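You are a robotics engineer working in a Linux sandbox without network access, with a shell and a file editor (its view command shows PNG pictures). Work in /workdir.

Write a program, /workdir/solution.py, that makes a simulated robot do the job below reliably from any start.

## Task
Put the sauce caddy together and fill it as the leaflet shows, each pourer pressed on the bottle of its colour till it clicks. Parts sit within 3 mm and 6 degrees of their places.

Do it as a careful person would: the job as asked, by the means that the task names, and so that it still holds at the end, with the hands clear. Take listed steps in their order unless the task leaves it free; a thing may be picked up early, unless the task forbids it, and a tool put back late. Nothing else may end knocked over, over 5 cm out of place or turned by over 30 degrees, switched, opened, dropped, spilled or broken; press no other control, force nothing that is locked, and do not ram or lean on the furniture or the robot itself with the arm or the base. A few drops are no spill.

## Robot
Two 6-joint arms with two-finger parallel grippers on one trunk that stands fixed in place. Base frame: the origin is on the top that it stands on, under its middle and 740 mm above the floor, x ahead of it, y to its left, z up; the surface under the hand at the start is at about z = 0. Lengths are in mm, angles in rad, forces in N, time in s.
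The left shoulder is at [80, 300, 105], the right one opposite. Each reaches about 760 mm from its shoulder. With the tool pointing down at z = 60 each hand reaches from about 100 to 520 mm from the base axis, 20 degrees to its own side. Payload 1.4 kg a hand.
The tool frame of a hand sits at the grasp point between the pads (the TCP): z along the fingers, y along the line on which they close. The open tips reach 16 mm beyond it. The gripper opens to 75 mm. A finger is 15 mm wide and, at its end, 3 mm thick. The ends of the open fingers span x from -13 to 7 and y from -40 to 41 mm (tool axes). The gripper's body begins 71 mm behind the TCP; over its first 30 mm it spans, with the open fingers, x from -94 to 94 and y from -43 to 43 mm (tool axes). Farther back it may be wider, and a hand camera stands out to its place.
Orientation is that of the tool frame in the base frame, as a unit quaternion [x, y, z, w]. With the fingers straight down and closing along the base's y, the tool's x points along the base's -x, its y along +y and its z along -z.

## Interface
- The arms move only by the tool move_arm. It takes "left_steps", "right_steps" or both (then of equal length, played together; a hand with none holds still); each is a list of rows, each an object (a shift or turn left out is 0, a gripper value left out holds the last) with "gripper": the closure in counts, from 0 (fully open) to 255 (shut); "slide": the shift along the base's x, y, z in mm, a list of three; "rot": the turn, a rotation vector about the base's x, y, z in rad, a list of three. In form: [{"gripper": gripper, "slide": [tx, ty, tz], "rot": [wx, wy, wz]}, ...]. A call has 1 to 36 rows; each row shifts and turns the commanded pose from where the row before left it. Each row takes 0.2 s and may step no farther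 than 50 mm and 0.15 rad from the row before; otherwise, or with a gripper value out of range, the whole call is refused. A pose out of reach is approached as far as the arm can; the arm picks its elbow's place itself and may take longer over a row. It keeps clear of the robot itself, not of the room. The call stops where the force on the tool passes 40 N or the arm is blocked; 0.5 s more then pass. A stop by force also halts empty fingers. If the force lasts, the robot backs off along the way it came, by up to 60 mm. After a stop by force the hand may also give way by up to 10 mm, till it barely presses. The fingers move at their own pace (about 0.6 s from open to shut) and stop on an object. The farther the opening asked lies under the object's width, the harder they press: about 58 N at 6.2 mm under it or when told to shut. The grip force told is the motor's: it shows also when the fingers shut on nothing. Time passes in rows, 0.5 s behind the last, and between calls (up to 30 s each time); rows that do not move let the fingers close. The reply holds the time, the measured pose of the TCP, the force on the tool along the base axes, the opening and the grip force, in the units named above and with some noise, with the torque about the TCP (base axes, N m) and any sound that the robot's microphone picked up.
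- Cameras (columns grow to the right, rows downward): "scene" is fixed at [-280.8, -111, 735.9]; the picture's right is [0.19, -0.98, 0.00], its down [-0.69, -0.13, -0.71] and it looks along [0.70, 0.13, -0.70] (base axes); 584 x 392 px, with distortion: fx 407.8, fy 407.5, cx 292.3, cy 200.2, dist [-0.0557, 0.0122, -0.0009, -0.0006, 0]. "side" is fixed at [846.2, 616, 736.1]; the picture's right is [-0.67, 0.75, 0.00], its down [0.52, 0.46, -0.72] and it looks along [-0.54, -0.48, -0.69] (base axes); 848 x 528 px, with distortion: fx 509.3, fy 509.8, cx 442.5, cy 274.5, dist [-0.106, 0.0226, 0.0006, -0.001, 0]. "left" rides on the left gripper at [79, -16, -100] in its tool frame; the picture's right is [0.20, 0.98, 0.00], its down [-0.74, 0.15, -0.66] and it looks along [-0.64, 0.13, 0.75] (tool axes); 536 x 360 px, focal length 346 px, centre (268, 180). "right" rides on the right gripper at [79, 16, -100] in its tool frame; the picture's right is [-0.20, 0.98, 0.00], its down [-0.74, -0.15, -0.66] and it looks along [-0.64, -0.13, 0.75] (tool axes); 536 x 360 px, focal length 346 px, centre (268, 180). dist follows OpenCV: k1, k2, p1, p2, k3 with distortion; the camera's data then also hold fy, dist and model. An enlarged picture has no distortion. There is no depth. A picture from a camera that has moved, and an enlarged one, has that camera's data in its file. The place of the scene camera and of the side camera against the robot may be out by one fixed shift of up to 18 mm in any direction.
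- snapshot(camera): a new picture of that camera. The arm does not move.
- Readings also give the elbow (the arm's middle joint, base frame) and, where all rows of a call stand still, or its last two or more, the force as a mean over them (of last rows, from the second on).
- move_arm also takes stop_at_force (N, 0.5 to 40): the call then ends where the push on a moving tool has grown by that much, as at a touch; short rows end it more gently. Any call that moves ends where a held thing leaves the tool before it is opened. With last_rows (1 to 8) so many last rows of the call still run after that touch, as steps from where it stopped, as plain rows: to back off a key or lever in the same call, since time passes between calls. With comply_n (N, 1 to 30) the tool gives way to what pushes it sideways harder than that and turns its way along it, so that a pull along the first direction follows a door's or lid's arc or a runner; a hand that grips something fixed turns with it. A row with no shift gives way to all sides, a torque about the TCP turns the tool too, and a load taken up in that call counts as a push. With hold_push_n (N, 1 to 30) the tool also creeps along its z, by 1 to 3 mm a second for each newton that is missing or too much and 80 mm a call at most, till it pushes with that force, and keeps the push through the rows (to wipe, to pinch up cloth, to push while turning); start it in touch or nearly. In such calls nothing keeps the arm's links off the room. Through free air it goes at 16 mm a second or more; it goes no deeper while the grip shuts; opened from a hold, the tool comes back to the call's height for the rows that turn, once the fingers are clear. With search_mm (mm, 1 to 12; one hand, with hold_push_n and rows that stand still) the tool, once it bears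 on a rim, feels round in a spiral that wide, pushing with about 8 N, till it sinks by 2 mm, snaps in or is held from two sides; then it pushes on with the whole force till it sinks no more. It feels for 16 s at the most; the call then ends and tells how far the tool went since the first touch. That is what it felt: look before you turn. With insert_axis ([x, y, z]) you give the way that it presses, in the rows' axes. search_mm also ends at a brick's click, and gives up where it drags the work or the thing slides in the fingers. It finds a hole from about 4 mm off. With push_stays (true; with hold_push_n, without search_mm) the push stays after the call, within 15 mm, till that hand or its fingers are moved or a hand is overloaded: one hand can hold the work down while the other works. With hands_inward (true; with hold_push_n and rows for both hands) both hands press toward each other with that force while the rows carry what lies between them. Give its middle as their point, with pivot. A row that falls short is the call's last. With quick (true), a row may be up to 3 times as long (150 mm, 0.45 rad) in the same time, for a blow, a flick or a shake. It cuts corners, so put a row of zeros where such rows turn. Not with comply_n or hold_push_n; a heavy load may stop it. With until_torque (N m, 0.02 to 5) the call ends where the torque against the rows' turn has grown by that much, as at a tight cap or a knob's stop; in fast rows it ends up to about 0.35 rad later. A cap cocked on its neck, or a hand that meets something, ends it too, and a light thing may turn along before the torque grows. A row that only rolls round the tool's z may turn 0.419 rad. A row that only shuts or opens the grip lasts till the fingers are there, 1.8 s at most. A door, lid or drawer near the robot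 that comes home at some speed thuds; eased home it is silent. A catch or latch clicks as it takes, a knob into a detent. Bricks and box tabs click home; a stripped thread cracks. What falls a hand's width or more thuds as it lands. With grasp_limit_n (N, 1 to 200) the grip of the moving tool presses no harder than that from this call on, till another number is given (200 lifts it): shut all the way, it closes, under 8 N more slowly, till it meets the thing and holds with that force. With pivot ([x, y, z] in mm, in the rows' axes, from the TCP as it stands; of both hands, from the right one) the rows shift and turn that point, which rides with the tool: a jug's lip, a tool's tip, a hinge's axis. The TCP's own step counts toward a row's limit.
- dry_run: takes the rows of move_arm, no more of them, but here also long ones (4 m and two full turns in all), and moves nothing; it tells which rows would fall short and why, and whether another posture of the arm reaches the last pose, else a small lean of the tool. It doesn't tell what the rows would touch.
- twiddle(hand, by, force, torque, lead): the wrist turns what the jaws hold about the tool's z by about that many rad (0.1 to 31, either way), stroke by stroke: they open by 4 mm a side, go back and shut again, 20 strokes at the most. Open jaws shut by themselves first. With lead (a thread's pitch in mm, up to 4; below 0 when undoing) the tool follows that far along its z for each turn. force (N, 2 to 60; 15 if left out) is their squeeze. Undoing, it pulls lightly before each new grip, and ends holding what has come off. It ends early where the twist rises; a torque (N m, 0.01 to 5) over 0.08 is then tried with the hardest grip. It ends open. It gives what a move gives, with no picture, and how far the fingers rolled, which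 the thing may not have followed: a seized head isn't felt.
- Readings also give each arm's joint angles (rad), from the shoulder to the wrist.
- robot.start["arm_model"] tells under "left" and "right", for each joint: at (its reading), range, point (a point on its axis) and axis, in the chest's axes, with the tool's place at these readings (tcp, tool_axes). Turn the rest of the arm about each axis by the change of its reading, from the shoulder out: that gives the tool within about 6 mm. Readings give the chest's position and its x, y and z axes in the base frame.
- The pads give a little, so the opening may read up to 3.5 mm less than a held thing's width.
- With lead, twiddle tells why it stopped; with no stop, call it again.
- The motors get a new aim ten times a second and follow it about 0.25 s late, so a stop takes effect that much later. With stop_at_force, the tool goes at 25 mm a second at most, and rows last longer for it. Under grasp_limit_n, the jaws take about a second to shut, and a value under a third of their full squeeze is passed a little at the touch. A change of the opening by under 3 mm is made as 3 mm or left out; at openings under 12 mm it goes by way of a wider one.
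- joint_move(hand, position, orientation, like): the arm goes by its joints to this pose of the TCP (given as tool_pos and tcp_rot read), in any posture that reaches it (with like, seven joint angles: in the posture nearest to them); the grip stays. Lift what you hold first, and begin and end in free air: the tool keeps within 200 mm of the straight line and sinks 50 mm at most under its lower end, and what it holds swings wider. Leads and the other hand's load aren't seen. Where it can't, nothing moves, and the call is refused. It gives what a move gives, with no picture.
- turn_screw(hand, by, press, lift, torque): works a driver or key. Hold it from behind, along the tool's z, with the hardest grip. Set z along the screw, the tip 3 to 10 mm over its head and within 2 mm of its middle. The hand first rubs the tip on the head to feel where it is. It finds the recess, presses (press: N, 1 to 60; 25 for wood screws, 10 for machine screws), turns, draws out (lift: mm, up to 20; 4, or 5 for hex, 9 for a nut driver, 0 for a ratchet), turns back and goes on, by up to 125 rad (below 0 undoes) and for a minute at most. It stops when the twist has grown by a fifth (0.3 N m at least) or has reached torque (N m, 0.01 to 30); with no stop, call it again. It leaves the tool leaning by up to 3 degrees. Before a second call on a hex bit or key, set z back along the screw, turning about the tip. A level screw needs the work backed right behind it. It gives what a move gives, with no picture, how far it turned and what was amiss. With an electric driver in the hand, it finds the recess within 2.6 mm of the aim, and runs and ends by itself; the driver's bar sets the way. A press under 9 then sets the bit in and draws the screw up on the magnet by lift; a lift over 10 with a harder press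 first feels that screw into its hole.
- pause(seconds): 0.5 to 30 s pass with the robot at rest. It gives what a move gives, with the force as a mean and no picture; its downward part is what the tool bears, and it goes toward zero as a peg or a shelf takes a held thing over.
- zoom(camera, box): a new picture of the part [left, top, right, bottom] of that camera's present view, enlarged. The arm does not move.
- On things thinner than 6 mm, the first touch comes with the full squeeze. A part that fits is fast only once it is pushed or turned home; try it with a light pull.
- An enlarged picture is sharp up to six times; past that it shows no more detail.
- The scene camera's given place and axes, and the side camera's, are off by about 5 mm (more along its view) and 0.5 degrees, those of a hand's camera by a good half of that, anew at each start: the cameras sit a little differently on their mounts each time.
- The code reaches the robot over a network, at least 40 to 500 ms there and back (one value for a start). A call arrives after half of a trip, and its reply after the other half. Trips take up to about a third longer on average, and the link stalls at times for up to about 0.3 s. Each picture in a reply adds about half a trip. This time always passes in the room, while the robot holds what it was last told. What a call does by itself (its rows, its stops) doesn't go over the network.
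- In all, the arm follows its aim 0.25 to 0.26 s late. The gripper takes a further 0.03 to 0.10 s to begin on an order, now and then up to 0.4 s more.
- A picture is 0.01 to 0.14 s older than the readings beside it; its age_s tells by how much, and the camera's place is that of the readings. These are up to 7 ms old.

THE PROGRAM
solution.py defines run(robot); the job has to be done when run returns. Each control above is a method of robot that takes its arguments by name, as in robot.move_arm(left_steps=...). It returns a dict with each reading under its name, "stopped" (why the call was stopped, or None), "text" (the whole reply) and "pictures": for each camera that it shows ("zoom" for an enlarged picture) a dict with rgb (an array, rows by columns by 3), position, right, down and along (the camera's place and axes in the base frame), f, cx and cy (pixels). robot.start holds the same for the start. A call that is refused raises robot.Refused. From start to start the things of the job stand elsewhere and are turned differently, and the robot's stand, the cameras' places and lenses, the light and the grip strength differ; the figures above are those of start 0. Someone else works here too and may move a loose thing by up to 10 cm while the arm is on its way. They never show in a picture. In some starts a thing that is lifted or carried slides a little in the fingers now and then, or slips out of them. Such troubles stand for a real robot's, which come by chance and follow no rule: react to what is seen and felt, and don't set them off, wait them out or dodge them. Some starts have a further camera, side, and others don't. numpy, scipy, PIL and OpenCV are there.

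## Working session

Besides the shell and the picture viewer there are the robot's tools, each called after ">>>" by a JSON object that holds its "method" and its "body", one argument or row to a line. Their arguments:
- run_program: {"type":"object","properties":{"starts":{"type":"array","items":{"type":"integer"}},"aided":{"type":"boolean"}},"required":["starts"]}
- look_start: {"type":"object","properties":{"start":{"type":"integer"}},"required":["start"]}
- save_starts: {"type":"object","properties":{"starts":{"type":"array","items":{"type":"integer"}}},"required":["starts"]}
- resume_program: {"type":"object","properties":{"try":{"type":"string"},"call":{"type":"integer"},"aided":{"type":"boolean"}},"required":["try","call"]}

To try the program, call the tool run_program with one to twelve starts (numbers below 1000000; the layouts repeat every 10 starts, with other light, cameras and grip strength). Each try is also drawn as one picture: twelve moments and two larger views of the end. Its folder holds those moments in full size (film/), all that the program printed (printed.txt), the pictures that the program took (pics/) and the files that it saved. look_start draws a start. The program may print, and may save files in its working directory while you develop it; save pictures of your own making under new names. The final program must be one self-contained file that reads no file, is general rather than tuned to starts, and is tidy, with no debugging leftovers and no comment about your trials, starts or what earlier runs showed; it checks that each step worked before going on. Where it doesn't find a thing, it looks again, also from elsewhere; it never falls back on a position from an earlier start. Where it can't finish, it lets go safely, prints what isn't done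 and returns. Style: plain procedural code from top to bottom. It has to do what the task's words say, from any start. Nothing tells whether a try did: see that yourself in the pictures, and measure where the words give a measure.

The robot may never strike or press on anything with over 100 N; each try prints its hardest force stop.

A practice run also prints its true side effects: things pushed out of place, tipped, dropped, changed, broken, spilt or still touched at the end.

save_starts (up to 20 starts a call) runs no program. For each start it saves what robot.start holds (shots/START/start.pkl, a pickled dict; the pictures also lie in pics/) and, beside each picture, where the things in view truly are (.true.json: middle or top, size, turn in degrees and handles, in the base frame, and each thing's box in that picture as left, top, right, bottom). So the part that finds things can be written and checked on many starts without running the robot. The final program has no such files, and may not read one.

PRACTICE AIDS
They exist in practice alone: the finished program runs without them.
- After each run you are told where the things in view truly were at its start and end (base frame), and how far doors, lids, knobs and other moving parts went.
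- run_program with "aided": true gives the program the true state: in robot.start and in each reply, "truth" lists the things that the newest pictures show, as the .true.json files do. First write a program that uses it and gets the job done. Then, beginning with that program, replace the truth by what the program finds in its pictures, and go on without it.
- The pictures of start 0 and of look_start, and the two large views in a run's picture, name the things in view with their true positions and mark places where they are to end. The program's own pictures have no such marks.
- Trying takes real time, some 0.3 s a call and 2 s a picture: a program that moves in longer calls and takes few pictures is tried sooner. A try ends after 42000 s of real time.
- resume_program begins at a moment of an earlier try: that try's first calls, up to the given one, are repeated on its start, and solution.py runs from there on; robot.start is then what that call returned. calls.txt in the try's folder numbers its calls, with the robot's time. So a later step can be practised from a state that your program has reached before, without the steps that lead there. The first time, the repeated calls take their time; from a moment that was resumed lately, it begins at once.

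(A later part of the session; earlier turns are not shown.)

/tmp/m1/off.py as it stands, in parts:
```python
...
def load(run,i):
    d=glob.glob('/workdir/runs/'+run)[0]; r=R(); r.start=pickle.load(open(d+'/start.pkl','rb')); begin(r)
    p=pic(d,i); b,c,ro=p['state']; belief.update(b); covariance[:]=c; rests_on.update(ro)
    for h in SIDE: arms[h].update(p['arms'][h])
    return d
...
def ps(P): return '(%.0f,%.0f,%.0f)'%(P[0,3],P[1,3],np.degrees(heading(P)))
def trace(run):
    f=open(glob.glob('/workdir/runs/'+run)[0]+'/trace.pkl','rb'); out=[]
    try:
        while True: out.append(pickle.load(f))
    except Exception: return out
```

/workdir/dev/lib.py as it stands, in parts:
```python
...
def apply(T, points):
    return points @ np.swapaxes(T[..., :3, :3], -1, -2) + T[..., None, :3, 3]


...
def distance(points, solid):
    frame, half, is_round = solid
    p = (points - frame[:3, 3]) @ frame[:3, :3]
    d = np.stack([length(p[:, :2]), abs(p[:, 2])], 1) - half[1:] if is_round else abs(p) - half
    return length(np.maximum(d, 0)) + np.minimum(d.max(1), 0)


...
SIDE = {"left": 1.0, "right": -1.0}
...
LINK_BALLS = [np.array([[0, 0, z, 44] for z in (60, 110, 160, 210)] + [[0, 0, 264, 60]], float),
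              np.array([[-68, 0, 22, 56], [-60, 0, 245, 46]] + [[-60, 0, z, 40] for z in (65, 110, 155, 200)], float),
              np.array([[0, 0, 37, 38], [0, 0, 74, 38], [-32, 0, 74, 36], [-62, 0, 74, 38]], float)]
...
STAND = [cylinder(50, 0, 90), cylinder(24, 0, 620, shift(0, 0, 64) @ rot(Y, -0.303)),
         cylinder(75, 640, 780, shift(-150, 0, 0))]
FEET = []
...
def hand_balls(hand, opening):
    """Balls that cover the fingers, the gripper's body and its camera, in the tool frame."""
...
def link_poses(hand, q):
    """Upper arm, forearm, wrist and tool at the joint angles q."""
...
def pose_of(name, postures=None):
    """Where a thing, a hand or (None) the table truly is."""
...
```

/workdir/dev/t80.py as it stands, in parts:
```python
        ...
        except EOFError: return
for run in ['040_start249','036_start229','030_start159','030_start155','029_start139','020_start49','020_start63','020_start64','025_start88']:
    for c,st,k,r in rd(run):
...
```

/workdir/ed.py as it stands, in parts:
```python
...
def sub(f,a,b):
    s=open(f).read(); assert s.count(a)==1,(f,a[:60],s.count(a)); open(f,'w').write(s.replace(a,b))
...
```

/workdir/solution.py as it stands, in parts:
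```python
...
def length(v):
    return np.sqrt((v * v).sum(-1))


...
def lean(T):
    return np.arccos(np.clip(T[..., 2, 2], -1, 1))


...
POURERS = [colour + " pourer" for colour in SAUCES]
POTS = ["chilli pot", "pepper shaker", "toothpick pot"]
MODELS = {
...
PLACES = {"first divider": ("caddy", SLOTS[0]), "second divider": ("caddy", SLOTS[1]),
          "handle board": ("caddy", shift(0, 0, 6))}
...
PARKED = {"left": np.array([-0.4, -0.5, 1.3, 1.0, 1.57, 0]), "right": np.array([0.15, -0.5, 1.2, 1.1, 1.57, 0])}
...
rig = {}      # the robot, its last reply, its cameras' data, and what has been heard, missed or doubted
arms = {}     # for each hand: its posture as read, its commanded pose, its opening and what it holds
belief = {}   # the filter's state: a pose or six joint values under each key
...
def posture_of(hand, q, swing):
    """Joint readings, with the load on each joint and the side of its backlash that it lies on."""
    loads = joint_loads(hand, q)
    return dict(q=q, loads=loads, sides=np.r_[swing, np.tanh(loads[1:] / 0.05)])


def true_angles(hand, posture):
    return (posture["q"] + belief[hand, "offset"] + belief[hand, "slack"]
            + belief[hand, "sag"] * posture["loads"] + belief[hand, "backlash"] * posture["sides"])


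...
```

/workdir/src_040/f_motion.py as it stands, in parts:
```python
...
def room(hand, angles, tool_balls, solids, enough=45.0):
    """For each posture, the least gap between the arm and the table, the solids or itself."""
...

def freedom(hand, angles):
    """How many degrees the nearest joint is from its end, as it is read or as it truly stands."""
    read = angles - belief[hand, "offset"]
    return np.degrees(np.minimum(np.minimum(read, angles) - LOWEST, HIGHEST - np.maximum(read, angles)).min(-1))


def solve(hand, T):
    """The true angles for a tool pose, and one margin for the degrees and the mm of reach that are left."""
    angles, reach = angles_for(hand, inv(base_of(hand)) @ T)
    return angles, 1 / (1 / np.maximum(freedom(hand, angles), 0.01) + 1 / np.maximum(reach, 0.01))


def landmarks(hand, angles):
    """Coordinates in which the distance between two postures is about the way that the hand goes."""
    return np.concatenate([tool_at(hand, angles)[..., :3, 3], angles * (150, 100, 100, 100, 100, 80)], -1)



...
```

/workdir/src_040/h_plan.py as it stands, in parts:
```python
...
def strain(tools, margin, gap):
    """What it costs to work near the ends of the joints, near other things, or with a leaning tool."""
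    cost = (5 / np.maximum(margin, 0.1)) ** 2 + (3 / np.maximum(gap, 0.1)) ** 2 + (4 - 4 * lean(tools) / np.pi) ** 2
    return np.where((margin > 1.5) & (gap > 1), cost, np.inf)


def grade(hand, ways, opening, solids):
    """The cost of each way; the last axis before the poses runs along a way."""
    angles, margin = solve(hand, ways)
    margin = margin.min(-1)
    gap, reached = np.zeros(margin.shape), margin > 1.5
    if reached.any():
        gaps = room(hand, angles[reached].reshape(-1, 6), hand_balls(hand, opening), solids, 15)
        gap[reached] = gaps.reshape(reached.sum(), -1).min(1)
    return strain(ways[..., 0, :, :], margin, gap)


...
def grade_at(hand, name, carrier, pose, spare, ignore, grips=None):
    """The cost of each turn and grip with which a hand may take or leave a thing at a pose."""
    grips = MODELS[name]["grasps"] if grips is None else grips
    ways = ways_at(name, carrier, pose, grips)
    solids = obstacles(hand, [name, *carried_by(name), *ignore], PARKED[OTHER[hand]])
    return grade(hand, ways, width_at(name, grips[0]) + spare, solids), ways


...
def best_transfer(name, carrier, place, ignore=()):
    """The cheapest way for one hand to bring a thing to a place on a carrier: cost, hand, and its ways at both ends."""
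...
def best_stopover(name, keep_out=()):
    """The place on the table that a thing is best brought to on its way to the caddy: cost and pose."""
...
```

```bash
cd /workdir; grep -n -A14 -E "^def (true_angles|reading_for|posture_of|arm_balls|base_of|angle_errors)" src/d_belief.py src/e_vision.py | cut -d- -f3- | cut -c1-130 | head -70; cat dev/off.py | head -60; cat dev/mock.py | head -80
```

```text
src/d_belief.py:75:def base_of(hand):
    foot = shift(60, 300 * SIDE[hand], 0)
    return belief["stand"] @ foot @ belief[hand, "mount"] @ inv(foot)


src/d_belief.py:80:def posture_of(hand, q, swing):
    """Joint readings, with the load on each joint and the side of its backlash that it lies on."""
    loads = joint_loads(hand, q)
    return dict(q=q, loads=loads, sides=np.r_[swing, np.tanh(loads[1:] / 0.05)])


src/d_belief.py:86:def true_angles(hand, posture):
    return (posture["q"] + belief[hand, "offset"] + belief[hand, "slack"]
            + belief[hand, "sag"] * posture["loads"] + belief[hand, "backlash"] * posture["sides"])


src/d_belief.py:91:def reading_for(hand, angles):
    """What the joints read when they truly stand at these angles."""
    return 2 * angles - true_angles(hand, posture_of(hand, angles, 0))


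def pose_of(name, postures=None):
    """Where a thing, a hand or (None) the table truly is."""
    if name is None:
        return np.eye(4)
    if name in SIDE:
        return base_of(name) @ tool_at(name, true_angles(name, (postures or arms)[name]))
    return pose_of(rests_on[name], postures) @ belief[name]


def keys_of(name):

src/d_belief.py:174:def arm_balls(hand, angles, tool_balls):
    """The centres and radii of the balls that cover an arm at these true angles."""
    sets = LINK_BALLS + [tool_balls]
    centres = [apply(base_of(hand) @ pose, balls[:, :3]) for pose, balls in zip(link_poses(hand, angles), sets)]
    return np.concatenate(centres, -2), np.concatenate([balls[:, 3] for balls in sets])


# offline replay helpers
import pickle,glob,re,cv2,numpy as np,lib
from lib import *
np.set_printoptions(precision=2,suppress=True,linewidth=200)
TN={'red bottle': 'soy bottle', 'blue bottle': 'vinegar bottle', 'yellow bottle': 'oil bottle', 'holder': 'divider holder', 'first divider': 'divider', 'second divider': 'divider'}
class R: pass
def pic(d,i):
    p=pickle.load(open(d+'/p%03d.pkl'%i,'rb')); p['rgb']=np.ascontiguousarray(cv2.imdecode(p['rgb'],1)[:,:,::-1]); return p
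def load(run,i):
    d=glob.glob('/workdir/runs/'+run)[0]; r=R(); r.start=pickle.load(open(d+'/start.pkl','rb')); begin(r)
    p=pic(d,i); b,c,ro=p['state']; belief.update(b); covariance[:]=c; rests_on.update(ro)
    for h in SIDE: arms[h].update(p['arms'][h])
    return d
def truth(s,name):
    for f in glob.glob('/workdir/shots/%d/pics/*.true.json'%(s%10))+glob.glob('/workdir/shots/%d/pics/*.true.json'%(s%10+10)):
        import json; j=json.load(open(f)); j=j if isinstance(j,list) else j.get('things',j)
        for t in j:
            if t['name']==TN.get(name,name): return np.array(t['centre'],float)
def survey_pics(run):
    d=glob.glob('/workdir/runs/'+run)[0]; t=open(d+'/dbg.txt').read()
    n=int(re.search(r'try (\d+) ',t[t.index('> search red bottle'):]).group(1)); f=int(re.search(r'obs (\d+) ',t[t.index('> calibrate'):]).group(1))
    load(run,n); forget('red bottle'); return [pic(d,i) for i in range(f-2*len(rig['fixed']),n)]
def truth_all(s):
    import json; out=[]
    for f in glob.glob('/workdir/shots/%d/pics/*.true.json'%(s%10))+glob.glob('/workdir/shots/%d/pics/*.true.json'%(s%10+10)):
        j=json.load(open(f)); out+=j if isinstance(j,list) else j.get('things',j)
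    return {t['name']:t for t in out}
def world(s):
    r=R(); r.start=pickle.load(open('/workdir/shots/%d/start.pkl'%s,'rb')); begin(r); rig['unknown']=[]; T=truth_all(s)
    for h in SIDE:
        for e in JOINT_ERRORS: belief[h,e]=np.zeros(6)
        arms[h].update(posture_of(h,PARKED[h],0))
    for n in ['leaflet','caddy','holder']+SMALL:
        t=T[TN.get(n,n)]; P=shift(*t['centre'][:2],0)@rot(Z,np.radians(t['yaw'])); put(n,None,P,on_table(1))
    for b,p in IN_HOLDER.items(): put(b,'holder',p,on_table(1))
def ps(P): return '(%.0f,%.0f,%.0f)'%(P[0,3],P[1,3],np.degrees(heading(P)))
def trace(run):
    f=open(glob.glob('/workdir/runs/'+run)[0]+'/trace.pkl','rb'); out=[]
    try:
        while True: out.append(pickle.load(f))
    except Exception: return out
# kinematic rehearsal of the whole job on made-up layouts: mock.py half first last [v]
import sys,time,traceback
from off import *
def layout(seed):
    g=np.random.default_rng(seed); U=g.uniform; world(0)
    for n in SMALL: put(n,None,NOWHERE,on_table(1))
    gap=lambda P,names: np.min([distance(P,so) for so in solids_of(names)])
    skin=lambda n: apply(pose_of(n),MODELS[n]['skin'])
    while True:
        L=inv(shift(U(310,555),U(-510,-335),0)@rot(Z,np.radians(U(133,185))))
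        H=L@shift(U(-390,-125),U(-450,-275),0)@rot(Z,np.radians(U(-24,16))); C=L@shift(U(-130,110),U(-540,-210),0)@rot(Z,U(-3.14,3.14))
        for n,P in (('leaflet',L),('holder',H),('caddy',C)): put(n,None,P,on_table(1))
        hs=length(abs(H[:2,3])-(80,300))
        if 440<hs<700 and 560<length(H[:2,3])<745 and 345<length(C[:2,3])<535 and gap(skin('caddy'),['leaflet'])>45 and gap(skin('caddy'),['holder'])>75 and gap(skin('holder'),['leaflet'])>68 and abs(H[1,3])<440 and C[1,3]<340: break
    pts=[]
    for n in SMALL:
        while True:
            p=np.array([[U(-65,575),U(-260,330),15]]); sh=length(abs(p[0,:2])-(80,300))
            if 112<sh<550 and length(p[0,:2])>86 and all(length(p[0]-q)>58 for q in pts) and gap(p,['caddy'])>50 and gap(p,['holder'])>75 and gap(p,['leaflet'])>38 and min(distance(p,so)[0] for so in STAND)>45: break
        pts.append(p[0]); put(n,None,shift(*p[0,:2],0),on_table(1))
class Mock:
    class Refused(Exception): pass
    def __init__(s): s.T={h:tool_at(h,PARKED[h]) for h in SIDE}; s.w={h:75. for h in SIDE}; s.t=0; s.target=None
    def reply(s):
        r=dict(stopped=None,time=s.t)
        for h in SIDE: r.update({h+'_joint angles':np.insert(angles_for(h,s.T[h])[0],2,0),h+'_tool_pos':s.T[h][:3,3],h+'_force':[0,0,0],h+'_width':s.w[h],h+'_grasp_force':0})
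        return r
    def move_arm(s,**k):
        for h in SIDE:
            for row in k.get(h+'_steps',[]):
                st=np.r_[row.get('slide',[0,0,0]),row.get('rot',[0,0,0])]; s.t+=.2
                if length(st[:3])>50 or length(st[3:])>.15: log.append('REFUSED %s'%st); raise s.Refused('row')
                s.T[h]=stepped(s.T[h],st); q,reach=angles_for(h,s.T[h])
                if min(freedom(h,q),reach)<-.5: log.append('LIMIT %s %.1f %s'%(h,min(freedom(h,q),reach),[f.name for f in traceback.extract_stack()[-6:-2]]))
                if 'gripper' in row: s.w[h]=75*(1-row['gripper']/255) if row['gripper']<255 else s.target-1
        return s.reply()
log=[]; V='v' in sys.argv
def say(*a):
    t=' '.join(map(str,a))
    if V: print(t,flush=True)
    if a[0] in ('SETBACK','plan drag'): log.append(t[:60])
    if a[0]=='plan': cnt.append(a[1]); worst.append((float(a[3].split()[1]),a[1]))
lib.say=say; lib.relative=lambda *a: None
lib.look=lambda *a,**k: True; lib.check=lambda *a: True; lib.tiles=lambda: []; lib.close_ups=lambda n: []; lib.take_picture=lambda c,*a: planned_picture(c,rig['shots'][c])
lib.survey=lambda: None; lib.draw_back=lambda h: None; lib.press_on=lambda *a: True; lib.begin=lambda r: None; lib.unsettle=lambda *a: None
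_th=lib.take_hold
def take_hold(name,hand,grasp): rig['robot'].target=width_at(name,grasp); return _th(name,hand,grasp)
lib.take_hold=take_hold
if __name__=='__main__':
  half,a,b=map(int,sys.argv[1:4])
  for seed in range(a+half,b,2):
    world(seed) if seed<10 else layout(seed)
    R_=Mock(); rig['robot']=R_; log.clear(); cnt=[]; worst=[(0,'')]; lib.chance=np.random.default_rng(seed)
    for h in SIDE: arms[h]['aim']=R_.T[h]
    note(R_.reply()); t0=time.process_time(); C0,H0=pose_of('caddy'),pose_of('holder'); out=[]; lib.print=lambda *a: out.append(' '.join(map(str,a)))
    try: lib.run(R_)
    except Exception: out.append(traceback.format_exc()[-400:])
    print(seed,'OK' if out[0].startswith('The caddy') and not far_from(pose_of('holder'),H0) else 'FAIL '+' '.join(out)[:120],'cad',ps(C0),ps(pose_of('caddy')),'hold',ps(H0),'moves',len(cnt),'worst %.1f %s'%max(worst),'cpu %.0f'%(time.process_time()-t0),[l for l in dict.fromkeys(log) if 'drag' not in l][:4],flush=True)
```

```bash
cd /workdir/dev; cat > t81.py <<'E'
from off import *
import glob,os
load('040_start249',0)
def parts(h,q,w):
    hb=hand_balls(h,w); up,_,_,tool=link_poses(h,q); C=apply(tool,hb[:,:3]); U=apply(up,LINK_BALLS[0][:,:3])
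    f=[(distance(C,s)-hb[:,3]).min() for s in FEET]
    return min(f[0],f[2]),min(f[1],f[3]),(cdist(U,C)-hb[:,3]-LINK_BALLS[0][:,3:]).min(),min((distance(C,s)-hb[:,3]).min() for s in STAND[:2])
ok=[];bad=[]
for d in sorted(glob.glob('/workdir/runs/0[234]*_start*')):
    if not os.path.exists(d+'/trace.pkl'): continue
    run=os.path.basename(d)
    for c,st,k,r in trace(run):
        for h in SIDE:
            if h+'_steps' not in k: continue
            q=np.delete(r[h+'_joint angles'],2)
            key=[x for x in r if 'out of reach' in x and 'body' in str(r[x])]
            if key: bad.append((run,parts(h,q,r[h+'_width'])))
            elif r[h+'_tool_pos'][0]<260: ok.append((run,parts(h,q,r[h+'_width'])))
O=np.array([o[1] for o in ok]); B=np.array([b[1] for b in bad])
for j,n in enumerate(['plate','foot','upper','post']):
    print(n,'ok lowest by run:',sorted({(round(min(p[j] for r_,p in ok if r_==run)),run[-7:]) for run in {o[0] for o in ok}})[:12])
    m=(B-[0,0,-20,0]).argmin(1)==j; print('   refused',np.sort(B[m,j]).round())
E
python3 t81.py | sed 's/  */ /g;s/start//g'
```

```text
plate ok lowest by run: [(1, 'tart123'), (2, '13'), (2, 'tart113'), (6, 'tart251'), (8, '23'), (8, 'tart243'), (10, '49'), (10, 'tart159'), (10, 'tart229'), (11, '93'), (11, 'tart153'), (13, 'tart119')]
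 refused [10. 10. 10. 10.]
foot ok lowest by run: [(-2, '64'), (1, '88'), (2, 'tart118'), (5, 'tart158'), (5, 'tart249'), (6, 'tart229'), (9, '26'), (9, '45'), (10, '49'), (10, '99'), (10, 'tart139'), (10, 'tart159')]
 refused [-2. 1. 5. 6. 6. 6. 7. 9. 9. 10. 11. 12. 12.]
upper ok lowest by run: [(-14, 'tart159'), (-14, 'tart229'), (-12, 'tart249'), (-10, 'tart240'), (-5, '68'), (-4, 'tart112'), (-1, 'tart139'), (-1, 'tart156'), (0, '10'), (0, 'tart158'), (0, 'tart250'), (1, 'tart138')]
 refused [-15. -14. -14. -12. -10. -8.]
post ok lowest by run: [(-13, 'tart155'), (1, '63'), (3, '73'), (3, 'tart123'), (3, 'tart133'), (4, '63'), (4, 'tart244'), (5, '13'), (5, 'tart113'), (5, 'tart223'), (5, 'tart243'), (6, '14')]
 refused [-13. -13. 1. 1. 1. 1. 2. 2. 2. 2. 2. 2. 2. 3.]
```

```bash
cd /workdir; cat > e_tmp.py <<'E'
from ed import *
sub('f_motion.py','''def freedom(hand, angles):''','''def leeway(hand, angles, tool_balls):
    """For each posture, about how much nearer to its own body the robot lets the hand come. It goes by its readings."""
    upper, _, _, tool = link_poses(hand, angles - belief[hand, "offset"])
    centres, joints = apply(tool, tool_balls[:, :3]), apply(upper, LINK_BALLS[0][:, :3])
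    to_feet = np.min([distance(centres.reshape(-1, 3), solid) for solid in FEET], 0).reshape(len(angles), -1)
    to_arm = (length(centres[:, :, None] - joints[:, None]) - LINK_BALLS[0][:, 3]).min(2)
    return (np.minimum(to_feet - 7, to_arm + 5) - tool_balls[:, 3]).min(1)


def freedom(hand, angles):''')
sub('h_plan.py','''        gaps = room(hand, angles[reached].reshape(-1, 6), hand_balls(hand, opening), solids, 15)
''','''        postures, balls = angles[reached].reshape(-1, 6), hand_balls(hand, opening)
        gaps = np.minimum(room(hand, postures, balls, solids, 15), np.maximum(leeway(hand, postures, balls), 1.2))
''')
E
cat ed.py | head -20; python3 e_tmp.py && ./build.sh dbg && cp solution_031.py solution.py; cd dev; cat > t82.py <<'E'
from off import *
import time,re
for run in ['040_start249','036_start229','030_start159','029_start139','028_start119','034_start99']:
    t=open(f'/workdir/runs/{run}/dbg.txt').read(); i=t.index('plan chilli pot'); n=int(re.findall(r'obs (\d+) ',t[:i])[-1])
    load(run,n); rig['unknown']=[]
    for h in SIDE: arms[h].update(posture_of(h,PARKED[h],0))
    out=[]
    for f in (lambda *a: 99, None):
        old=lib.leeway
        if f: lib.leeway=f
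        t0=time.process_time(); c,h,take,_=best_transfer('chilli pot',*PLACES['chilli pot']); lib.leeway=old
        out.append('%s %.1f tilt %.0f lee %.0f cpu %.1f'%(h,c,180-np.degrees(lean(take[0])),leeway(h,solve(h,take)[0],hand_balls(h,66)).min(),time.process_time()-t0))
    print(run,out)
E
python3 t82.py
```

```text
import os
os.chdir('/workdir/src')
def sub(f,a,b):
    s=open(f).read(); assert s.count(a)==1,(f,a[:60],s.count(a)); open(f,'w').write(s.replace(a,b))
def func(f,name,new):
    import re
    s=open(f).read(); m=re.search(r'^def '+name+r'\(.*?(?=^\S)',s+'#',re.S|re.M); assert m,name
    open(f,'w').write(s[:m.start()]+(new.rstrip('\n')+'\n\n\n' if new else '')+s[m.end():])
040_start249 ['right 2.3 tilt 10 lee -15 cpu 0.1', 'right 2.8 tilt 10 lee 4 cpu 0.2']
036_start229 ['right 1.7 tilt 10 lee -21 cpu 0.1', 'right 2.2 tilt 0 lee 5 cpu 0.2']
030_start159 ['left 3.0 tilt 50 lee 6 cpu 0.1', 'left 3.1 tilt 50 lee 6 cpu 0.1']
029_start139 ['right 1.8 tilt 10 lee -23 cpu 0.1', 'right 2.9 tilt 10 lee 3 cpu 0.2']
028_start119 ['left 2.3 tilt 40 lee -0 cpu 0.1', 'left 4.0 tilt 50 lee 3 cpu 0.1']
034_start99 ['left 2.3 tilt 40 lee 4 cpu 0.1', 'left 2.4 tilt 40 lee 4 cpu 0.1']
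```

```bash
cd /workdir/dev; cat > t81.py <<'E'
from off import *
import glob,os
load('040_start249',0)
def parts(h,q,w):
    hb=hand_balls(h,w); up,_,_,tool=link_poses(h,q); C=apply(tool,hb[:,:3]); U=apply(up,LINK_BALLS[0][:,:3])
    g=[(distance(C,s)-hb[:,3]) for s in FEET]; o=0 if h=='left' else 2
    f=[x.min() for x in g]
    return [f[o],f[o+1],f[2-o],f[3-o]],[hb[x.argmin()].round().astype(int).tolist() for x in (g[o],g[o+1],g[2-o],g[3-o])]
ok={}
for d in sorted(glob.glob('/workdir/runs/0[234]*_start*')):
    if not os.path.exists(d+'/trace.pkl'): continue
    run=os.path.basename(d)
    for c,st,k,r in trace(run):
        for h in SIDE:
            if h+'_steps' not in k or r[h+'_tool_pos'][0]>260 or k[h+'_steps'][0].get('gripper')!=255: continue
            q=np.delete(r[h+'_joint angles'],2); p,b=parts(h,q,r[h+'_width']+22)
            if min(p)<16: print(run[-3:],h[0],np.round(r[h+'_tool_pos']),np.round(p),b[int(np.argmin(p))],np.degrees(q).round())
E
python3 t81.py | sed 's/  */ /g;s/start//g'
```

```text
t45 r [ 192. -254. 63.] [ 51. 10. 429. 461.] [-25, -45, -61, 13] [-22. -23. 143. 70. 71. 69.]
t49 l [141. 211. 19.] [ 27. 11. 358. 405.] [86, -18, -108, 19] [ 44. -34. 151. 53. 96. 32.]
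t49 l [ -24. -227. 70.] [277. 326. 12. 13.] [5, 35, 14, 2] [101. 32. 83. 23. 97. 7.]
t60 l [150. 204. 21.] [ 21. 12. 333. 369.] [-25, 38, -61, 13] [ 13. -26. 151. 58. 78. 72.]
t70 l [149. 204. 20.] [ 23. 15. 335. 372.] [-6, 38, -61, 13] [ 14. -22. 150. 58. 79. 64.]
t70 l [148. 203. 20.] [ 22. 15. 334. 370.] [-6, 38, -61, 13] [ 15. -22. 150. 58. 79. 64.]
t85 r [ 193. -265. 64.] [ 32. 12. 349. 393.] [-6, 45, -61, 13] [ 54. -21. 142. 70. 107. -63.]
t13 r [ 26. -159. 62.] [ 3. 46. 281. 324.] [5, 34, 14, 2] [114. -20. 135. 65. 88. -45.]
t20 l [ 19. 154. 62.] [ 29. 12. 292. 327.] [86, -18, -108, 19] [106. -37. 143. 55. 96. 24.]
t23 r [ 26. -158. 63.] [ 8. 41. 271. 312.] [5, 34, 14, 2] [112. -19. 134. 65. 88. -38.]
t26 r [111. 245. 140.] [352. 383. 78. 8.] [5, 13, 14, 2] [ 69. 34. 100. -37. 19. -28.]
110 l [ 19. 155. 61.] [ 16. 38. 269. 312.] [5, -35, 14, 2] [113. -18. 134. 64. 87. -37.]
113 r [ 26. -158. 63.] [ 2. 46. 282. 324.] [5, 34, 14, 2] [113. -20. 135. 66. 88. -46.]
119 l [142. 210. 20.] [ 27. 11. 358. 405.] [86, -18, -108, 19] [ 44. -34. 151. 53. 96. 32.]
119 l [ -23. -227. 71.] [276. 325. 11. 13.] [5, 35, 14, 2] [100. 32. 84. 23. 97. 7.]
123 r [ 27. -159. 62.] [ 1. 45. 282. 324.] [5, 34, 14, 2] [113. -20. 135. 65. 88. -45.]
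130 l [149. 204. 21.] [ 23. 15. 336. 372.] [-6, 38, -61, 13] [ 14. -22. 150. 58. 79. 63.]
139 l [ 59. -143. 69.] [261. 303. 16. 51.] [5, -34, 14, 2] [81. 33. 77. 66. 80. 99.]
139 l [139. 213. 17.] [ 20. 10. 354. 390.] [-6, 38, -61, 13] [ 20. -20. 149. 58. 82. 47.]
150 l [148. 204. 19.] [ 22. 15. 335. 371.] [-6, 38, -61, 13] [ 14. -22. 150. 58. 79. 64.]
153 l [ 22. -149. 70.] [261. 304. 12. 44.] [5, -34, 14, 2] [ 82. 34. 79. 63. 70. 102.]
159 l [143. 211. 19.] [ 32. 15. 359. 406.] [-6, 33, -83, 13] [ 43. -34. 151. 54. 97. 40.]
159 l [ -25. -227. 77.] [269. 317. 21. 14.] [-36, 40, -26, 7] [ 97. 26. 98. 5. 80. -10.]
t93 l [ 23. -150. 69.] [263. 305. 11. 42.] [5, -34, 14, 2] [ 82. 34. 79. 63. 70. 101.]
t95 r [ 194. -265. 64.] [ 33. 14. 349. 394.] [-6, 45, -61, 13] [ 54. -20. 142. 70. 107. -63.]
t96 l [137. 139. 25.] [ 43. 15. 266. 311.] [86, -18, -108, 19] [ 60. -22. 144. 43. 89. 16.]
t99 l [142. 210. 20.] [ 28. 11. 357. 405.] [86, -18, -108, 19] [ 44. -34. 151. 53. 96. 32.]
t99 l [ -26. -228. 76.] [278. 326. 16. 14.] [-36, 40, -26, 7] [101. 32. 82. 24. 97. 6.]
229 l [139. 214. 18.] [ 20. 10. 356. 391.] [-6, 38, -61, 13] [ 20. -20. 149. 58. 82. 47.]
229 l [ -23. -227. 75.] [276. 325. 13. 13.] [-36, 40, -26, 7] [100. 31. 84. 22. 96. 7.]
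243 r [ 25. -158. 66.] [ 10. 41. 272. 313.] [5, 34, 14, 2] [112. -19. 134. 66. 88. -38.]
245 r [ 191. -254. 64.] [ 55. 15. 426. 457.] [-6, -45, -61, 13] [-20. -18. 141. 70. 72. 61.]
249 l [ -23. -227. 76.] [290. 335. 26. 8.] [-18, 44, -49, 11] [ 91. 27. 103. -5. 56. -24.]
251 r [ 68. -98. 67.] [ 5. 39. 257. 302.] [-82, -46, -61, 13] [ 43. -16. 149. 53. 48. 81.]
```

```bash
cd /workdir; cp src_040/f_motion.py src_040/h_plan.py src/; cat > e_tmp.py <<'E'
from ed import *
sub('h_plan.py','''    return strain(ways[..., 0, :, :], margin, gap)
''','''    stops_near = sum(length(ways[..., 0, :3, 3] - stop[:3]) < 70 for stop in arms[hand]["stopped at"])
    return strain(ways[..., 0, :, :], margin, gap) + stops_near
''')
E
python3 e_tmp.py; diff -r src src_040; ./build.sh dbg; cp solution_031.py solution.py
cd dev; cat > t82.py <<'E'
from off import *
import time,re
for run in ['040_start249','036_start229']:
    t=open(f'/workdir/runs/{run}/dbg.txt').read()
    stops=[np.delete(r['right_joint angles'],2) for c,st,k,r in trace(run) if any('out of reach' in x and 'body' in str(r[x]) for x in r)]
    out=[]
    for j,m in enumerate(re.finditer('plan chilli pot',t)):
        n=int(re.findall(r'obs (\d+) ',t[:m.start()])[-1]); load(run,n); rig['unknown']=[]
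        for h in SIDE: arms[h].update(posture_of(h,PARKED[h],0)); arms[h]['stopped at']=[]
        arms['right']['stopped at']=[landmarks('right',true_angles('right',posture_of('right',q,0))) for q in stops[:j]]
        c,h,take,_=best_transfer('chilli pot',*PLACES['chilli pot']); out.append('%s %.1f'%(h,c))
    print(run,out)
E
python3 t82.py; cd ..;  W=150 ./lg.sh 040_start250 "chilli|DROP|drop|recover" | head -70
```

```text
diff -r src/h_plan.py src_040/h_plan.py
59,60c59
<     stops_near = sum(length(ways[..., 0, :3, 3] - stop[:3]) < 70 for stop in arms[hand]["stopped at"])
<     return strain(ways[..., 0, :, :], margin, gap) + stops_near
---
>     return strain(ways[..., 0, :, :], margin, gap)
040_start249 ['right 2.3', 'right 3.6', 'right 4.8', 'right 6.4', 'right 8.1', 'right 9.9', 'right 10.1', 'right 11.5', 'left 4.2']
036_start229 ['right 1.7', 'right 2.9', 'right 4.0', 'left 4.2', 'left 4.4', 'left 4.3', 'left 4.1', 'left 4.1', 'left 4.2', 'left 0.6']
 223 DROP first divider from [407.6 331.5 68.3] row 10 of 30
 223 > recover
 229 > still_there chilli pot
 253 < recover None cpu 6.9
 860 plan chilli pot left cost 0.7 tilt 10
 860 > pick_up chilli pot left
 878 gripped chilli pot width 44.1 force 35.9
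 879 > lead_in chilli pot caddy
 885 JUMP chilli pot [ 10.9 -53.4 -92.6] on left at [355.0, 60.0, 22.0] tilt 89
 885 DROP chilli pot from [341.6 112.9 76. ] row 22 of 30
 885 > lose chilli pot
 885 SETBACK the chilli pot slipped out
 885 > recover
 885 RESTS chilli pot {'name': 'chilli pot', 'centre': [355.0, 60.0, 22.0], 'size': [45.0, 45.0, 78.0], 'yaw': -121.0, 'tilt': 89, 'foot_top_z': [-8.0
 918 > search chilli pot
 918 guess chilli pot caddy lean 0 [364. 139.9 5.8] 0.5292645022992875
 918 guess chilli pot None lean 101 [261.4 229.7 27.3] 0.0
 918 guess chilli pot None lean 79 [205.6 204.2 15.3] 0.0
 918 guess chilli pot None lean 100 [253.9 221.7 26.7] 0.0
 918 guess chilli pot None lean 80 [196.3 200.2 15.5] 0.0
 918 guess chilli pot None lean 87 [193.1 210.2 18.5] 0.0
 918 guess chilli pot None lean 93 [255.4 213.2 21.5] 0.0
 918 guess chilli pot None lean 128 [251.8 215.4 46.6] 0.0
 918 guess chilli pot None lean 52 [203.8 205.6 7.8] 0.0
 918 guess chilli pot None lean 105 [210.8 249.1 25. ] 0.0
 918 guess chilli pot None lean 75 [239.1 195.7 9.1] 0.0
 918 guess chilli pot None lean 0 [224.3 72.5 0. ] 0.0
 918 guess chilli pot None lean 0 [91.1 36.1 0. ] 0.0
 918 guess chilli pot caddy lean 0 [423.5 169.1 6. ] 0.5481635256430852
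 918 guess chilli pot None lean 0 [278.4 72.6 0. ] 0.0
 989 > search chilli pot
 989 guess chilli pot caddy lean 0 [361.3 138.3 5.4] 0.5484673814626362
 989 guess chilli pot None lean 10 [212.6 387.1 2.2] 0.0
 989 guess chilli pot None lean 170 [222.7 383.9 63.8] 0.0
 989 guess chilli pot None lean 28 [204.2 399.6 5.3] 0.0
 989 guess chilli pot None lean 152 [223.3 377.1 60.4] 0.0
 989 guess chilli pot None lean 17 [218.4 399.4 3.8] 0.0
 989 guess chilli pot None lean 163 [215.3 381.7 63.6] 0.0
 989 guess chilli pot None lean 97 [216.3 421.1 29.2] 0.0
 989 guess chilli pot None lean 83 [219.6 359.1 21.7] 0.0
 989 guess chilli pot None lean 167 [215.7 379.3 66.5] 0.0
 989 guess chilli pot None lean 13 [222.7 392. 5.7] 0.0
 989 guess chilli pot None lean 0 [224. 72.3 0. ] 0.0
 989 guess chilli pot None lean 0 [91.1 35.3 0. ] 0.0
 989 guess chilli pot None lean 0 [721.8 458.3 0. ] 0.0
1056 > search chilli pot
1056 guess chilli pot caddy lean 0 [361.1 138.3 5.5] 0.5443568869317785
1056 guess chilli pot None lean 4 [220.5 387.1 -0.1] 0.0
1056 guess chilli pot None lean 176 [219.7 391. 62.3] 0.0
1056 guess chilli pot None lean 104 [257. 380.3 34.3] 0.0
1056 guess chilli pot None lean 76 [203. 407.6 18.7] 0.0
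1056 guess chilli pot None lean 125 [204.2 404.6 42.9] 0.0
1056 guess chilli pot None lean 55 [246.7 375.9 7.1] 0.0
1056 guess chilli pot None lean 47 [205.2 404. 6.8] 0.0
1056 guess chilli pot None lean 133 [244.8 380.9 49.3] 0.0
1056 guess chilli pot None lean 91 [198.5 399.3 22. ] 0.0
1056 guess chilli pot None lean 89 [257.2 378. 20.5] 0.0
1056 guess chilli pot None lean 0 [223.9 72.7 0. ] 0.0
1056 guess chilli pot None lean 0 [91.9 36.5 0. ] 0.0
1129 > search chilli pot
1129 guess chilli pot caddy lean 0 [361.5 138.3 5.4] 0.5517238765845504
1129 guess chilli pot None lean 91 [230.1 433.3 22.8] 0.0
1129 guess chilli pot None lean 89 [223.4 371.2 21.5] 0.0
1129 guess chilli pot None lean 92 [207.3 379.4 23.2] 0.0
1129 guess chilli pot None lean 88 [240.4 432.4 21.3] 0.0
1129 guess chilli pot None lean 85 [217.6 371.3 18.3] 0.0
1129 guess chilli pot None lean 95 [234.5 431.3 23.4] 0.0
1129 guess chilli pot None lean 126 [199.4 378.7 43.3] 0.0
1129 guess chilli pot None lean 54 [236.8 412.9 6.7] 0.0
1129 guess chilli pot None lean 69 [239.9 426.5 16.8] 0.0
```

```bash
cd /workdir; cat src/g_survey.py; grep -n "^def " src/e_vision.py | tr '\n' ' ' | cut -c1-1500
```

```text
# ------------------------------------------------------------------ finding everything

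SMALL = BOTTLES + POURERS + POTS[::-1]
TILES = grid((40, 330, 620), (-170, 240), [30])


def over_the_table(height):
    """Where things that are not found may stand."""
    return box((-300, -600, 0), (900, 700, height))


def begin(robot):
    for record in (rig, arms, belief, rests_on):
        record.clear()
    shots = robot.start["pictures"]
    rig.update(robot=robot, shots=shots, fixed=[camera for camera in ("scene", "side") if camera in shots],
               eyes={camera: given_pose(shot) for camera, shot in shots.items()},
               casts={camera: np.median(tones(shot["rgb"])[..., :2], (0, 1)) for camera, shot in shots.items()},
               sounds="", clicked=set(), doubtful=set(), **{"last seen": {}})
    for hand in SIDE:
        q = np.delete(robot.start[hand + "_joint angles"], 2)
        arms[hand] = dict(posture_of(hand, q, 0), **{"seen at": q, "stopped at": []})
    note(robot.start)
    for hand in SIDE:
        arms[hand]["aim"] = arms[hand]["read"]
        rig["eyes"][hand] = inv(arms[hand]["read"]) @ rig["eyes"][hand]
    forget()


def forget():
    """Know nothing of the table, and only roughly how the arms and cameras err."""
    rig["unknown"] = [over_the_table(100)]
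    doubt_the_rig()
    for name in MODELS:
        put(name, None, NOWHERE, np.zeros(6))
    rack()


def draw_back(hand):
    """Leave the first pose up and towards the shoulder, where nothing can stand, and park."""
    tool = pose_of(hand)
    inwards = (60, 300 * SIDE[hand]) - tool[:2, 3]
    slide_to(hand, shift(*inwards * (1 - 210 / length(inwards)), 150 - tool[2, 3]) @ tool, 35)
    park(hand)


def overviews():
    pictures = [take_picture(camera, np.array([350.0, 0, 0]), 3000) for camera in rig["fixed"]]
    return [picture for picture in pictures if picture]


def tiles():
    pictures = [take_picture(camera, middle, 190) for camera in rig["fixed"] for middle in TILES]
    return [picture for picture in pictures if picture]


def further_view(hand, pictures, near=None, radius=None):
    """A hand's picture of what the pictures show least of: of the whole table, or within a radius of a pose."""
    spots = TABLE[::23 if near is None else 5] + (0, 0, 20)
    reach = length(spots[:, :2] - (60, 300 * SIDE[hand]))
    spots = spots[(reach < 620) & (abs(spots[:, 1] - 50) < 370) & (spots[:, 0] > -100) if near is None
                  else length(spots[:, :2] - near[:2, 3]) < radius]
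    spots = spots[np.min([distance(spots, solid) for solid in STAND + solids_of(rests_on)], 0) > 13]
    if not len(spots):
        return None
    looks = sum(in_sight(picture, spots) * (1.0 if picture["camera"] in SIDE else 0.4) for picture in pictures)
    return view_of(hand, spots[looks <= np.percentile(looks, 25)], 280 if near is None else 200, 480, 25, pictures)


def look_for(name, pictures):
    """Add views from near by of where a part that has gone missing most likely is."""
    spot, size = likeliest_spot(name, pictures), length(np.ptp(shell(name), axis=0)) / 2
    pictures += filter(None, [take_picture(camera, spot, size + 40) for camera in rig["fixed"]])
    for hand in ("left", "left", "right", "right"):
        points = spot + chance.normal(0, size / 3, (40, 3)) * (1, 1, 0.3)
        pictures += filter(None, [view_of(hand, points, 150 + size, 400, 30, pictures)])


def find_all(names, pictures, views):
    """Search for those of the things that are lost, from more and more sides. Gives those not found."""
    for attempt in range(views + 1):
        missing = []
        for name in names:
            if is_lost(name) and rests_on[name] is None:
                strayed = name in PLACES and name in rig["last seen"]
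                if strayed:
                    look_for(name, pictures)
                if not search(name, pictures, np.interp(attempt, (0, views), (0.69, 0.6) if strayed else (0.63, 0.56))):
                    missing.append(name)
        if not missing or attempt == views:
            return missing
        near = rig["last seen"].get(missing[0]) if attempt < views - 1 else None
        for hand in SIDE:
            pictures += filter(None, [further_view(hand, pictures, near, 120 + 60 * attempt)])


def calibrate():
    """Learn the errors of the arms and cameras from many views of the caddy; gives the pictures."""
    found = {name: pose_of(name) for name in ("caddy", "holder")}
    fixed, views = close_ups(["caddy"]) + close_ups(["holder"] + BOARDS), []
    for hand in SIDE:
        for count in range(9):
            rim = apply(pose_of("caddy"), MODELS["caddy"]["edges"][0][::4])
            picture = view_of(hand, rim, *((330, 480) if count < 2 else (220, 430)), 35 if count < 2 else 20, views)
            if picture:
                views.append(picture)
                observe("caddy", picture)
    park("right")
    # One by one the views were good enough to steer by; now weigh them all together.
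    doubt_the_rig()
    for name, pose in found.items():
        put(name, None, pose, on_table(20, 5))
    rack()
    for name in found:
        confirm(name, fixed)
    adjust(["caddy"], fixed + views, None)
    for spread in ((2.5, 1), (1, 0.4)):
        if label_side(fixed + views) < 0:
            put("caddy", None, pose_of("caddy") @ rot(Z, np.pi), on_table(20, 5))
        adjust([*found, *BOARDS], fixed + views, spread)
    shares = [observe(name, picture) for picture in fixed for name in ("caddy", "handle board")]
    say('AGREE', shares)
    need(sum(share is not None and share < FITS for share in shares) < 2, "the cameras disagree")
    return fixed + views


def survey():
    """Find every thing and calibrate the arms and cameras on them."""
    for hand in SIDE:
        park(hand)
    forget()
    pictures = overviews()
    if not find_leaflet(pictures):
        need(find_leaflet(tiles() + [take_picture(hand) for hand in SIDE]), "the leaflet was not found")
    missing = find_all(["caddy", "holder"], pictures, 3)
    need(not missing, "not found: " + ", ".join(missing))
    pictures = calibrate() + tiles()
    place_leaflet(pose_of("leaflet"), pictures)
    for hand in ("right", "right", "left", "left"):
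        pictures += filter(None, [further_view(hand, pictures)])
    missing = find_all(SMALL, pictures, 4)
    need(not missing, "not found: " + ", ".join(missing))
    rig["unknown"] = []


7:def need(condition, trouble): 12:def call(control, **arguments): 27:def given_pose(shot): 33:def tones(rgb): 39:def planned_picture(camera, shot): 44:def zoom_box(camera, point, radius): 59:def take_picture(camera, point=None, radius=None): 75:def project(picture, points): 79:def in_frame(picture, pixels, border=3): 83:def in_sight(picture, points, ignore=()): 108:def cell_of(picture, pixels): 112:def tint(picture, pixels, colour): 125:def edge_maps(picture): 137:def edges_at(picture, poses, points, directions): 146:def contour_likeness(name, picture, poses): 156:def likeness(name, picture, poses, shown=slice(None), margin=0.3): 173:def roughly_aligned(name, picture, pose, spread): 184:def edges_across(image, pixels, normals, reach): 201:def visible_outline(name, picture): 209:def fit_outline(name, picture, points, directions, spread): 259:def fit_noise(name, picture, points): 266:def observe(name, picture): 289:def confirm(name, pictures): 309:def adjust(names, pictures, spread): 348:def close_ups(names): 357:def candidates(name, pictures): 407:def traces(name, pictures, low, high, step): 428:def likeliest_spot(name, pictures): 437:def tumbled(name, pictures): 475:def on_table(mm, degrees=0.0, pose=np.eye(4)): 480:def rack(): 485:def what_is_under(name, pose): 494:def top_marks(name, picture, pose): 504:def foot_marks(name, picture, pose): 512:def upside_down(name, pictures): 528:def guesses(name, pictures): 545:def search(name, pictures, least): 567:def place_leaflet(gues
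```

```bash
cd /workdir/dev; cat > t82.py <<'E'
from off import *
import time,re
for run in ['040_start249']:
    t=open(f'/workdir/runs/{run}/dbg.txt').read()
    stops=[np.delete(r['right_joint angles'],2) for c,st,k,r in trace(run) if any('out of reach' in x and 'body' in str(r[x]) for x in r)]
    out=[]
    for j,m in enumerate(re.finditer('plan chilli pot',t)):
        n=int(re.findall(r'obs (\d+) ',t[:m.start()])[-1]); load(run,n); rig['unknown']=[]
        for h in SIDE: arms[h].update(posture_of(h,PARKED[h],0)); arms[h]['stopped at']=[]
        arms['right']['stopped at']=[landmarks('right',true_angles('right',posture_of('right',q,0))) for q in stops[:j]]
        c,h,take,_=best_transfer('chilli pot',*PLACES['chilli pot']); rc,spot=best_stopover('chilli pot')
        tk=grade_at('left','chilli pot',None,pose_of('chilli pot'),22,())[0].min()
        print(j,'%s %.1f relay %.1f'%(h,c,rc), best_transfer('chilli pot',None,spot)[1] if spot is not None else None,'left take %.1f'%tk, ps(pose_of('chilli pot')),ps(pose_of('caddy')))
E
python3 t82.py; sed -n 200,260p ../src/h_plan.py; grep -n -E "^ ?(885|918|989) " ../runs/040_start250/dbg.txt | grep -E "obs" | awk '{print $3,$4,$5,$6,$7}' | head -0; awk '$1>=885 && $1<=990' ../runs/040_start250/dbg.txt | grep -E " obs " | awk '{print $3 $4}' | uniq | tr '\n' ' '
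```

```text
0 right 2.3 relay 1.3 right left take 1.9 (-13,-216,-0) (361,55,3)
1 right 3.6 relay 2.2 right left take 1.9 (-14,-216,0) (361,55,3)
2 right 4.8 relay 4.0 left left take 1.9 (-13,-216,0) (361,55,3)
3 right 6.4 relay 3.9 left left take 2.0 (-13,-216,0) (361,55,3)
4 right 8.1 relay 3.9 left left take 1.9 (-13,-215,0) (361,55,3)
5 right 9.9 relay 3.9 left left take 1.9 (-13,-216,0) (361,55,3)
6 right 10.1 relay 3.9 left left take 1.9 (-13,-215,0) (361,55,3)
7 right 11.5 relay 4.3 left left take 1.9 (-12,-215,0) (361,55,3)
8 left 4.2 relay 4.0 left left take 1.9 (-13,-216,0) (361,55,3)
    if len(keep_out):
        gaps = np.minimum(gaps, cdist(spots[:, :2], keep_out[:, :2]).min(1) - 10)
    spots = spots[np.argsort(-np.minimum(gaps, 70), kind="stable")[:min(count, (gaps > 40).sum())]]
    return shift(spots[:, 0], spots[:, 1], 0)


def best_stopover(name, keep_out=()):
    """The place on the table that a thing is best brought to on its way to the caddy: cost and pose."""
    spots = free_spots(name, 14, keep_out)
    if not len(spots):
        return np.inf, None
    legs = []
    for on, pose, spare in ((rests_on[name], pose_of(name), spare_for(name)),
                            (PLACES[name][0], final_pose(name), SPARE_TO_LET_GO)):
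        legs.append([grade_at(hand, name, on, pose, spare, ())[0].min(0) for hand in SIDE])
    there = np.array([[grade_at(hand, name, None, spot, SPARE_TO_TAKE, ())[0].min(0) for hand in SIDE]
                      for spot in spots])
    costs = (there + legs[0]).min((1, 2)) + np.minimum((there + legs[1]).min((1, 2)), OUT_OF_REACH)
    return costs.min(), spots[costs.argmin()]


def final_pose(name):
    """Where a part is to end, as the caddy now stands."""
    carrier, place = PLACES[name]
    return (final_pose(carrier) if carrier in PLACES else pose_of(carrier)) @ place


def swept(name, goal):
    """Poses of a thing that slides to a goal, and the points that it passes."""
    poses = glide(pose_of(name), goal, 9)
    parts = [name] + carried_by(name)
    skin = np.vstack([apply(inv(pose_of(name)) @ pose_of(part), MODELS[part]["skin"]) for part in parts])
    return poses, apply(poses, skin).reshape(-1, 3)


def best_drag(name, goal):
    """The cheapest way to slide a thing to a goal: cost, hand, grasp, and the loose things that are in the way."""
    poses, points = swept(name, goal)
    parts, loose, model = [name] + carried_by(name), loose_things(), MODELS[name]
    fixed = STAND + solids_of([other for other in rests_on if other not in parts + loose])
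    gaps = np.min([distance(points, solid) for solid in fixed], 0).reshape(len(poses), -1).min(1)
    best = (np.inf, None, None, [])
    if gaps[1:].min() < min(15, gaps[0] - 1):
        return best
    standing = [other for other in loose if not has_fallen(other)]
    under = [other for other in standing if distance(points, cylinder(22, 0, 200, pose_of(other))).min() < 14]
    tools = poses[::2] @ model["grasps"][:, None]
    ways = np.concatenate([tools, backed_off(name, None, tools[:, [0, -1]])], 1)
    opening = model["grip"] + SPARE_TO_TAKE
    for hand in SIDE:
        costs = grade(hand, ways, opening, obstacles(hand, parts + loose, PARKED[OTHER[hand]]))
        costs += grade(hand, ways[:, [0, -2]], opening, solids_of(carried_by(name))) / 2
        for k in np.argsort(costs)[:6]:
            if costs[k] < best[0]:
                others = sorted({*under, *blockers(hand, ways[k], opening, loose)})
                if costs[k] + DETOUR * len(others) < best[0]:
                    best = (costs[k] + DETOUR * len(others), hand, model["grasps"][k], others)
    return best


@contextmanager
222scene 228side 224scene 230side 223scene 226side 225side 221scene 230side 228side 224scene 222scene 219scene 220scene 221scene 222scene 228side 227side 226side 225side 221scene 222scene 228side 227side 224scene 229side 223scene 226side 221scene 222scene 228side 227side 224scene 229side 223scene 226side 233scene 236left 222scene 234side 223scene 238right 224scene 230side 228side 233scene 226side 220scene 237right 238right 222scene 224scene 233scene 220scene 228side 222scene 226side 224scene 238right 237right 228side 233scene 226side 237right 220scene 238right 222scene 225side 233scene 220scene 228side 222scene 226side 224scene 238right 237right 233scene 220scene 228side 222scene 226side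 238right 224scene 237right 228side 226side 233scene 220scene 238right 237right 222scene 225side 233scene 228side 226side 220scene 222scene 238right 237right 224scene 233scene 220scene 228side 222scene 226side 224scene 238right 234side 228side 233scene 226side 238right 237right 220scene 222scene 224scene 228side 226side 233scene 220scene 222scene 224scene 237right 238right 233scene 220scene 236left 219scene 222scene 221scene 237right 224scene 219scene 220scene 221scene 222scene 227side 226side 225side 222scene 223scene 224scene 238right 234side 237right 230side 236left 233scene 236left 220scene 221scene 222scene 224scene 237right 219scene 233scene 236left 222scene 239left 234side 246right 223scene 238right 220scene 222scene 240right 224scene 246right 237right 243left 245right 220scene 222scene 240right 246right 224scene 237right 238right 245right 220scene 222scene 240right 224scene 246right 237right 245right 238right 220scene 222scene 240right 224scene 246right 237right 245right 238right 220scene 222scene 240right 246right 224scene 237right 238right 245right 220scene 222scene 240right 246right 224scene 237right 238right 245right 220scene 246right 240right 222scene 237right 245right 224scene 238right 220scene 222scene 224scene 240right 246right 237right 238right 245right 220scene 222scene 240right 246right 224scene 237right 245right 238right 220scene 222scene 240right 246right 224scene 237right 245right 238right 233scene 220scene 236left 219scene 240right 222scene 221scene 237right 219scene 220scene 221scene 245right 222scene 227side 226side 225side 230side 238right 240right 243left 237right 246right 245right 
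```

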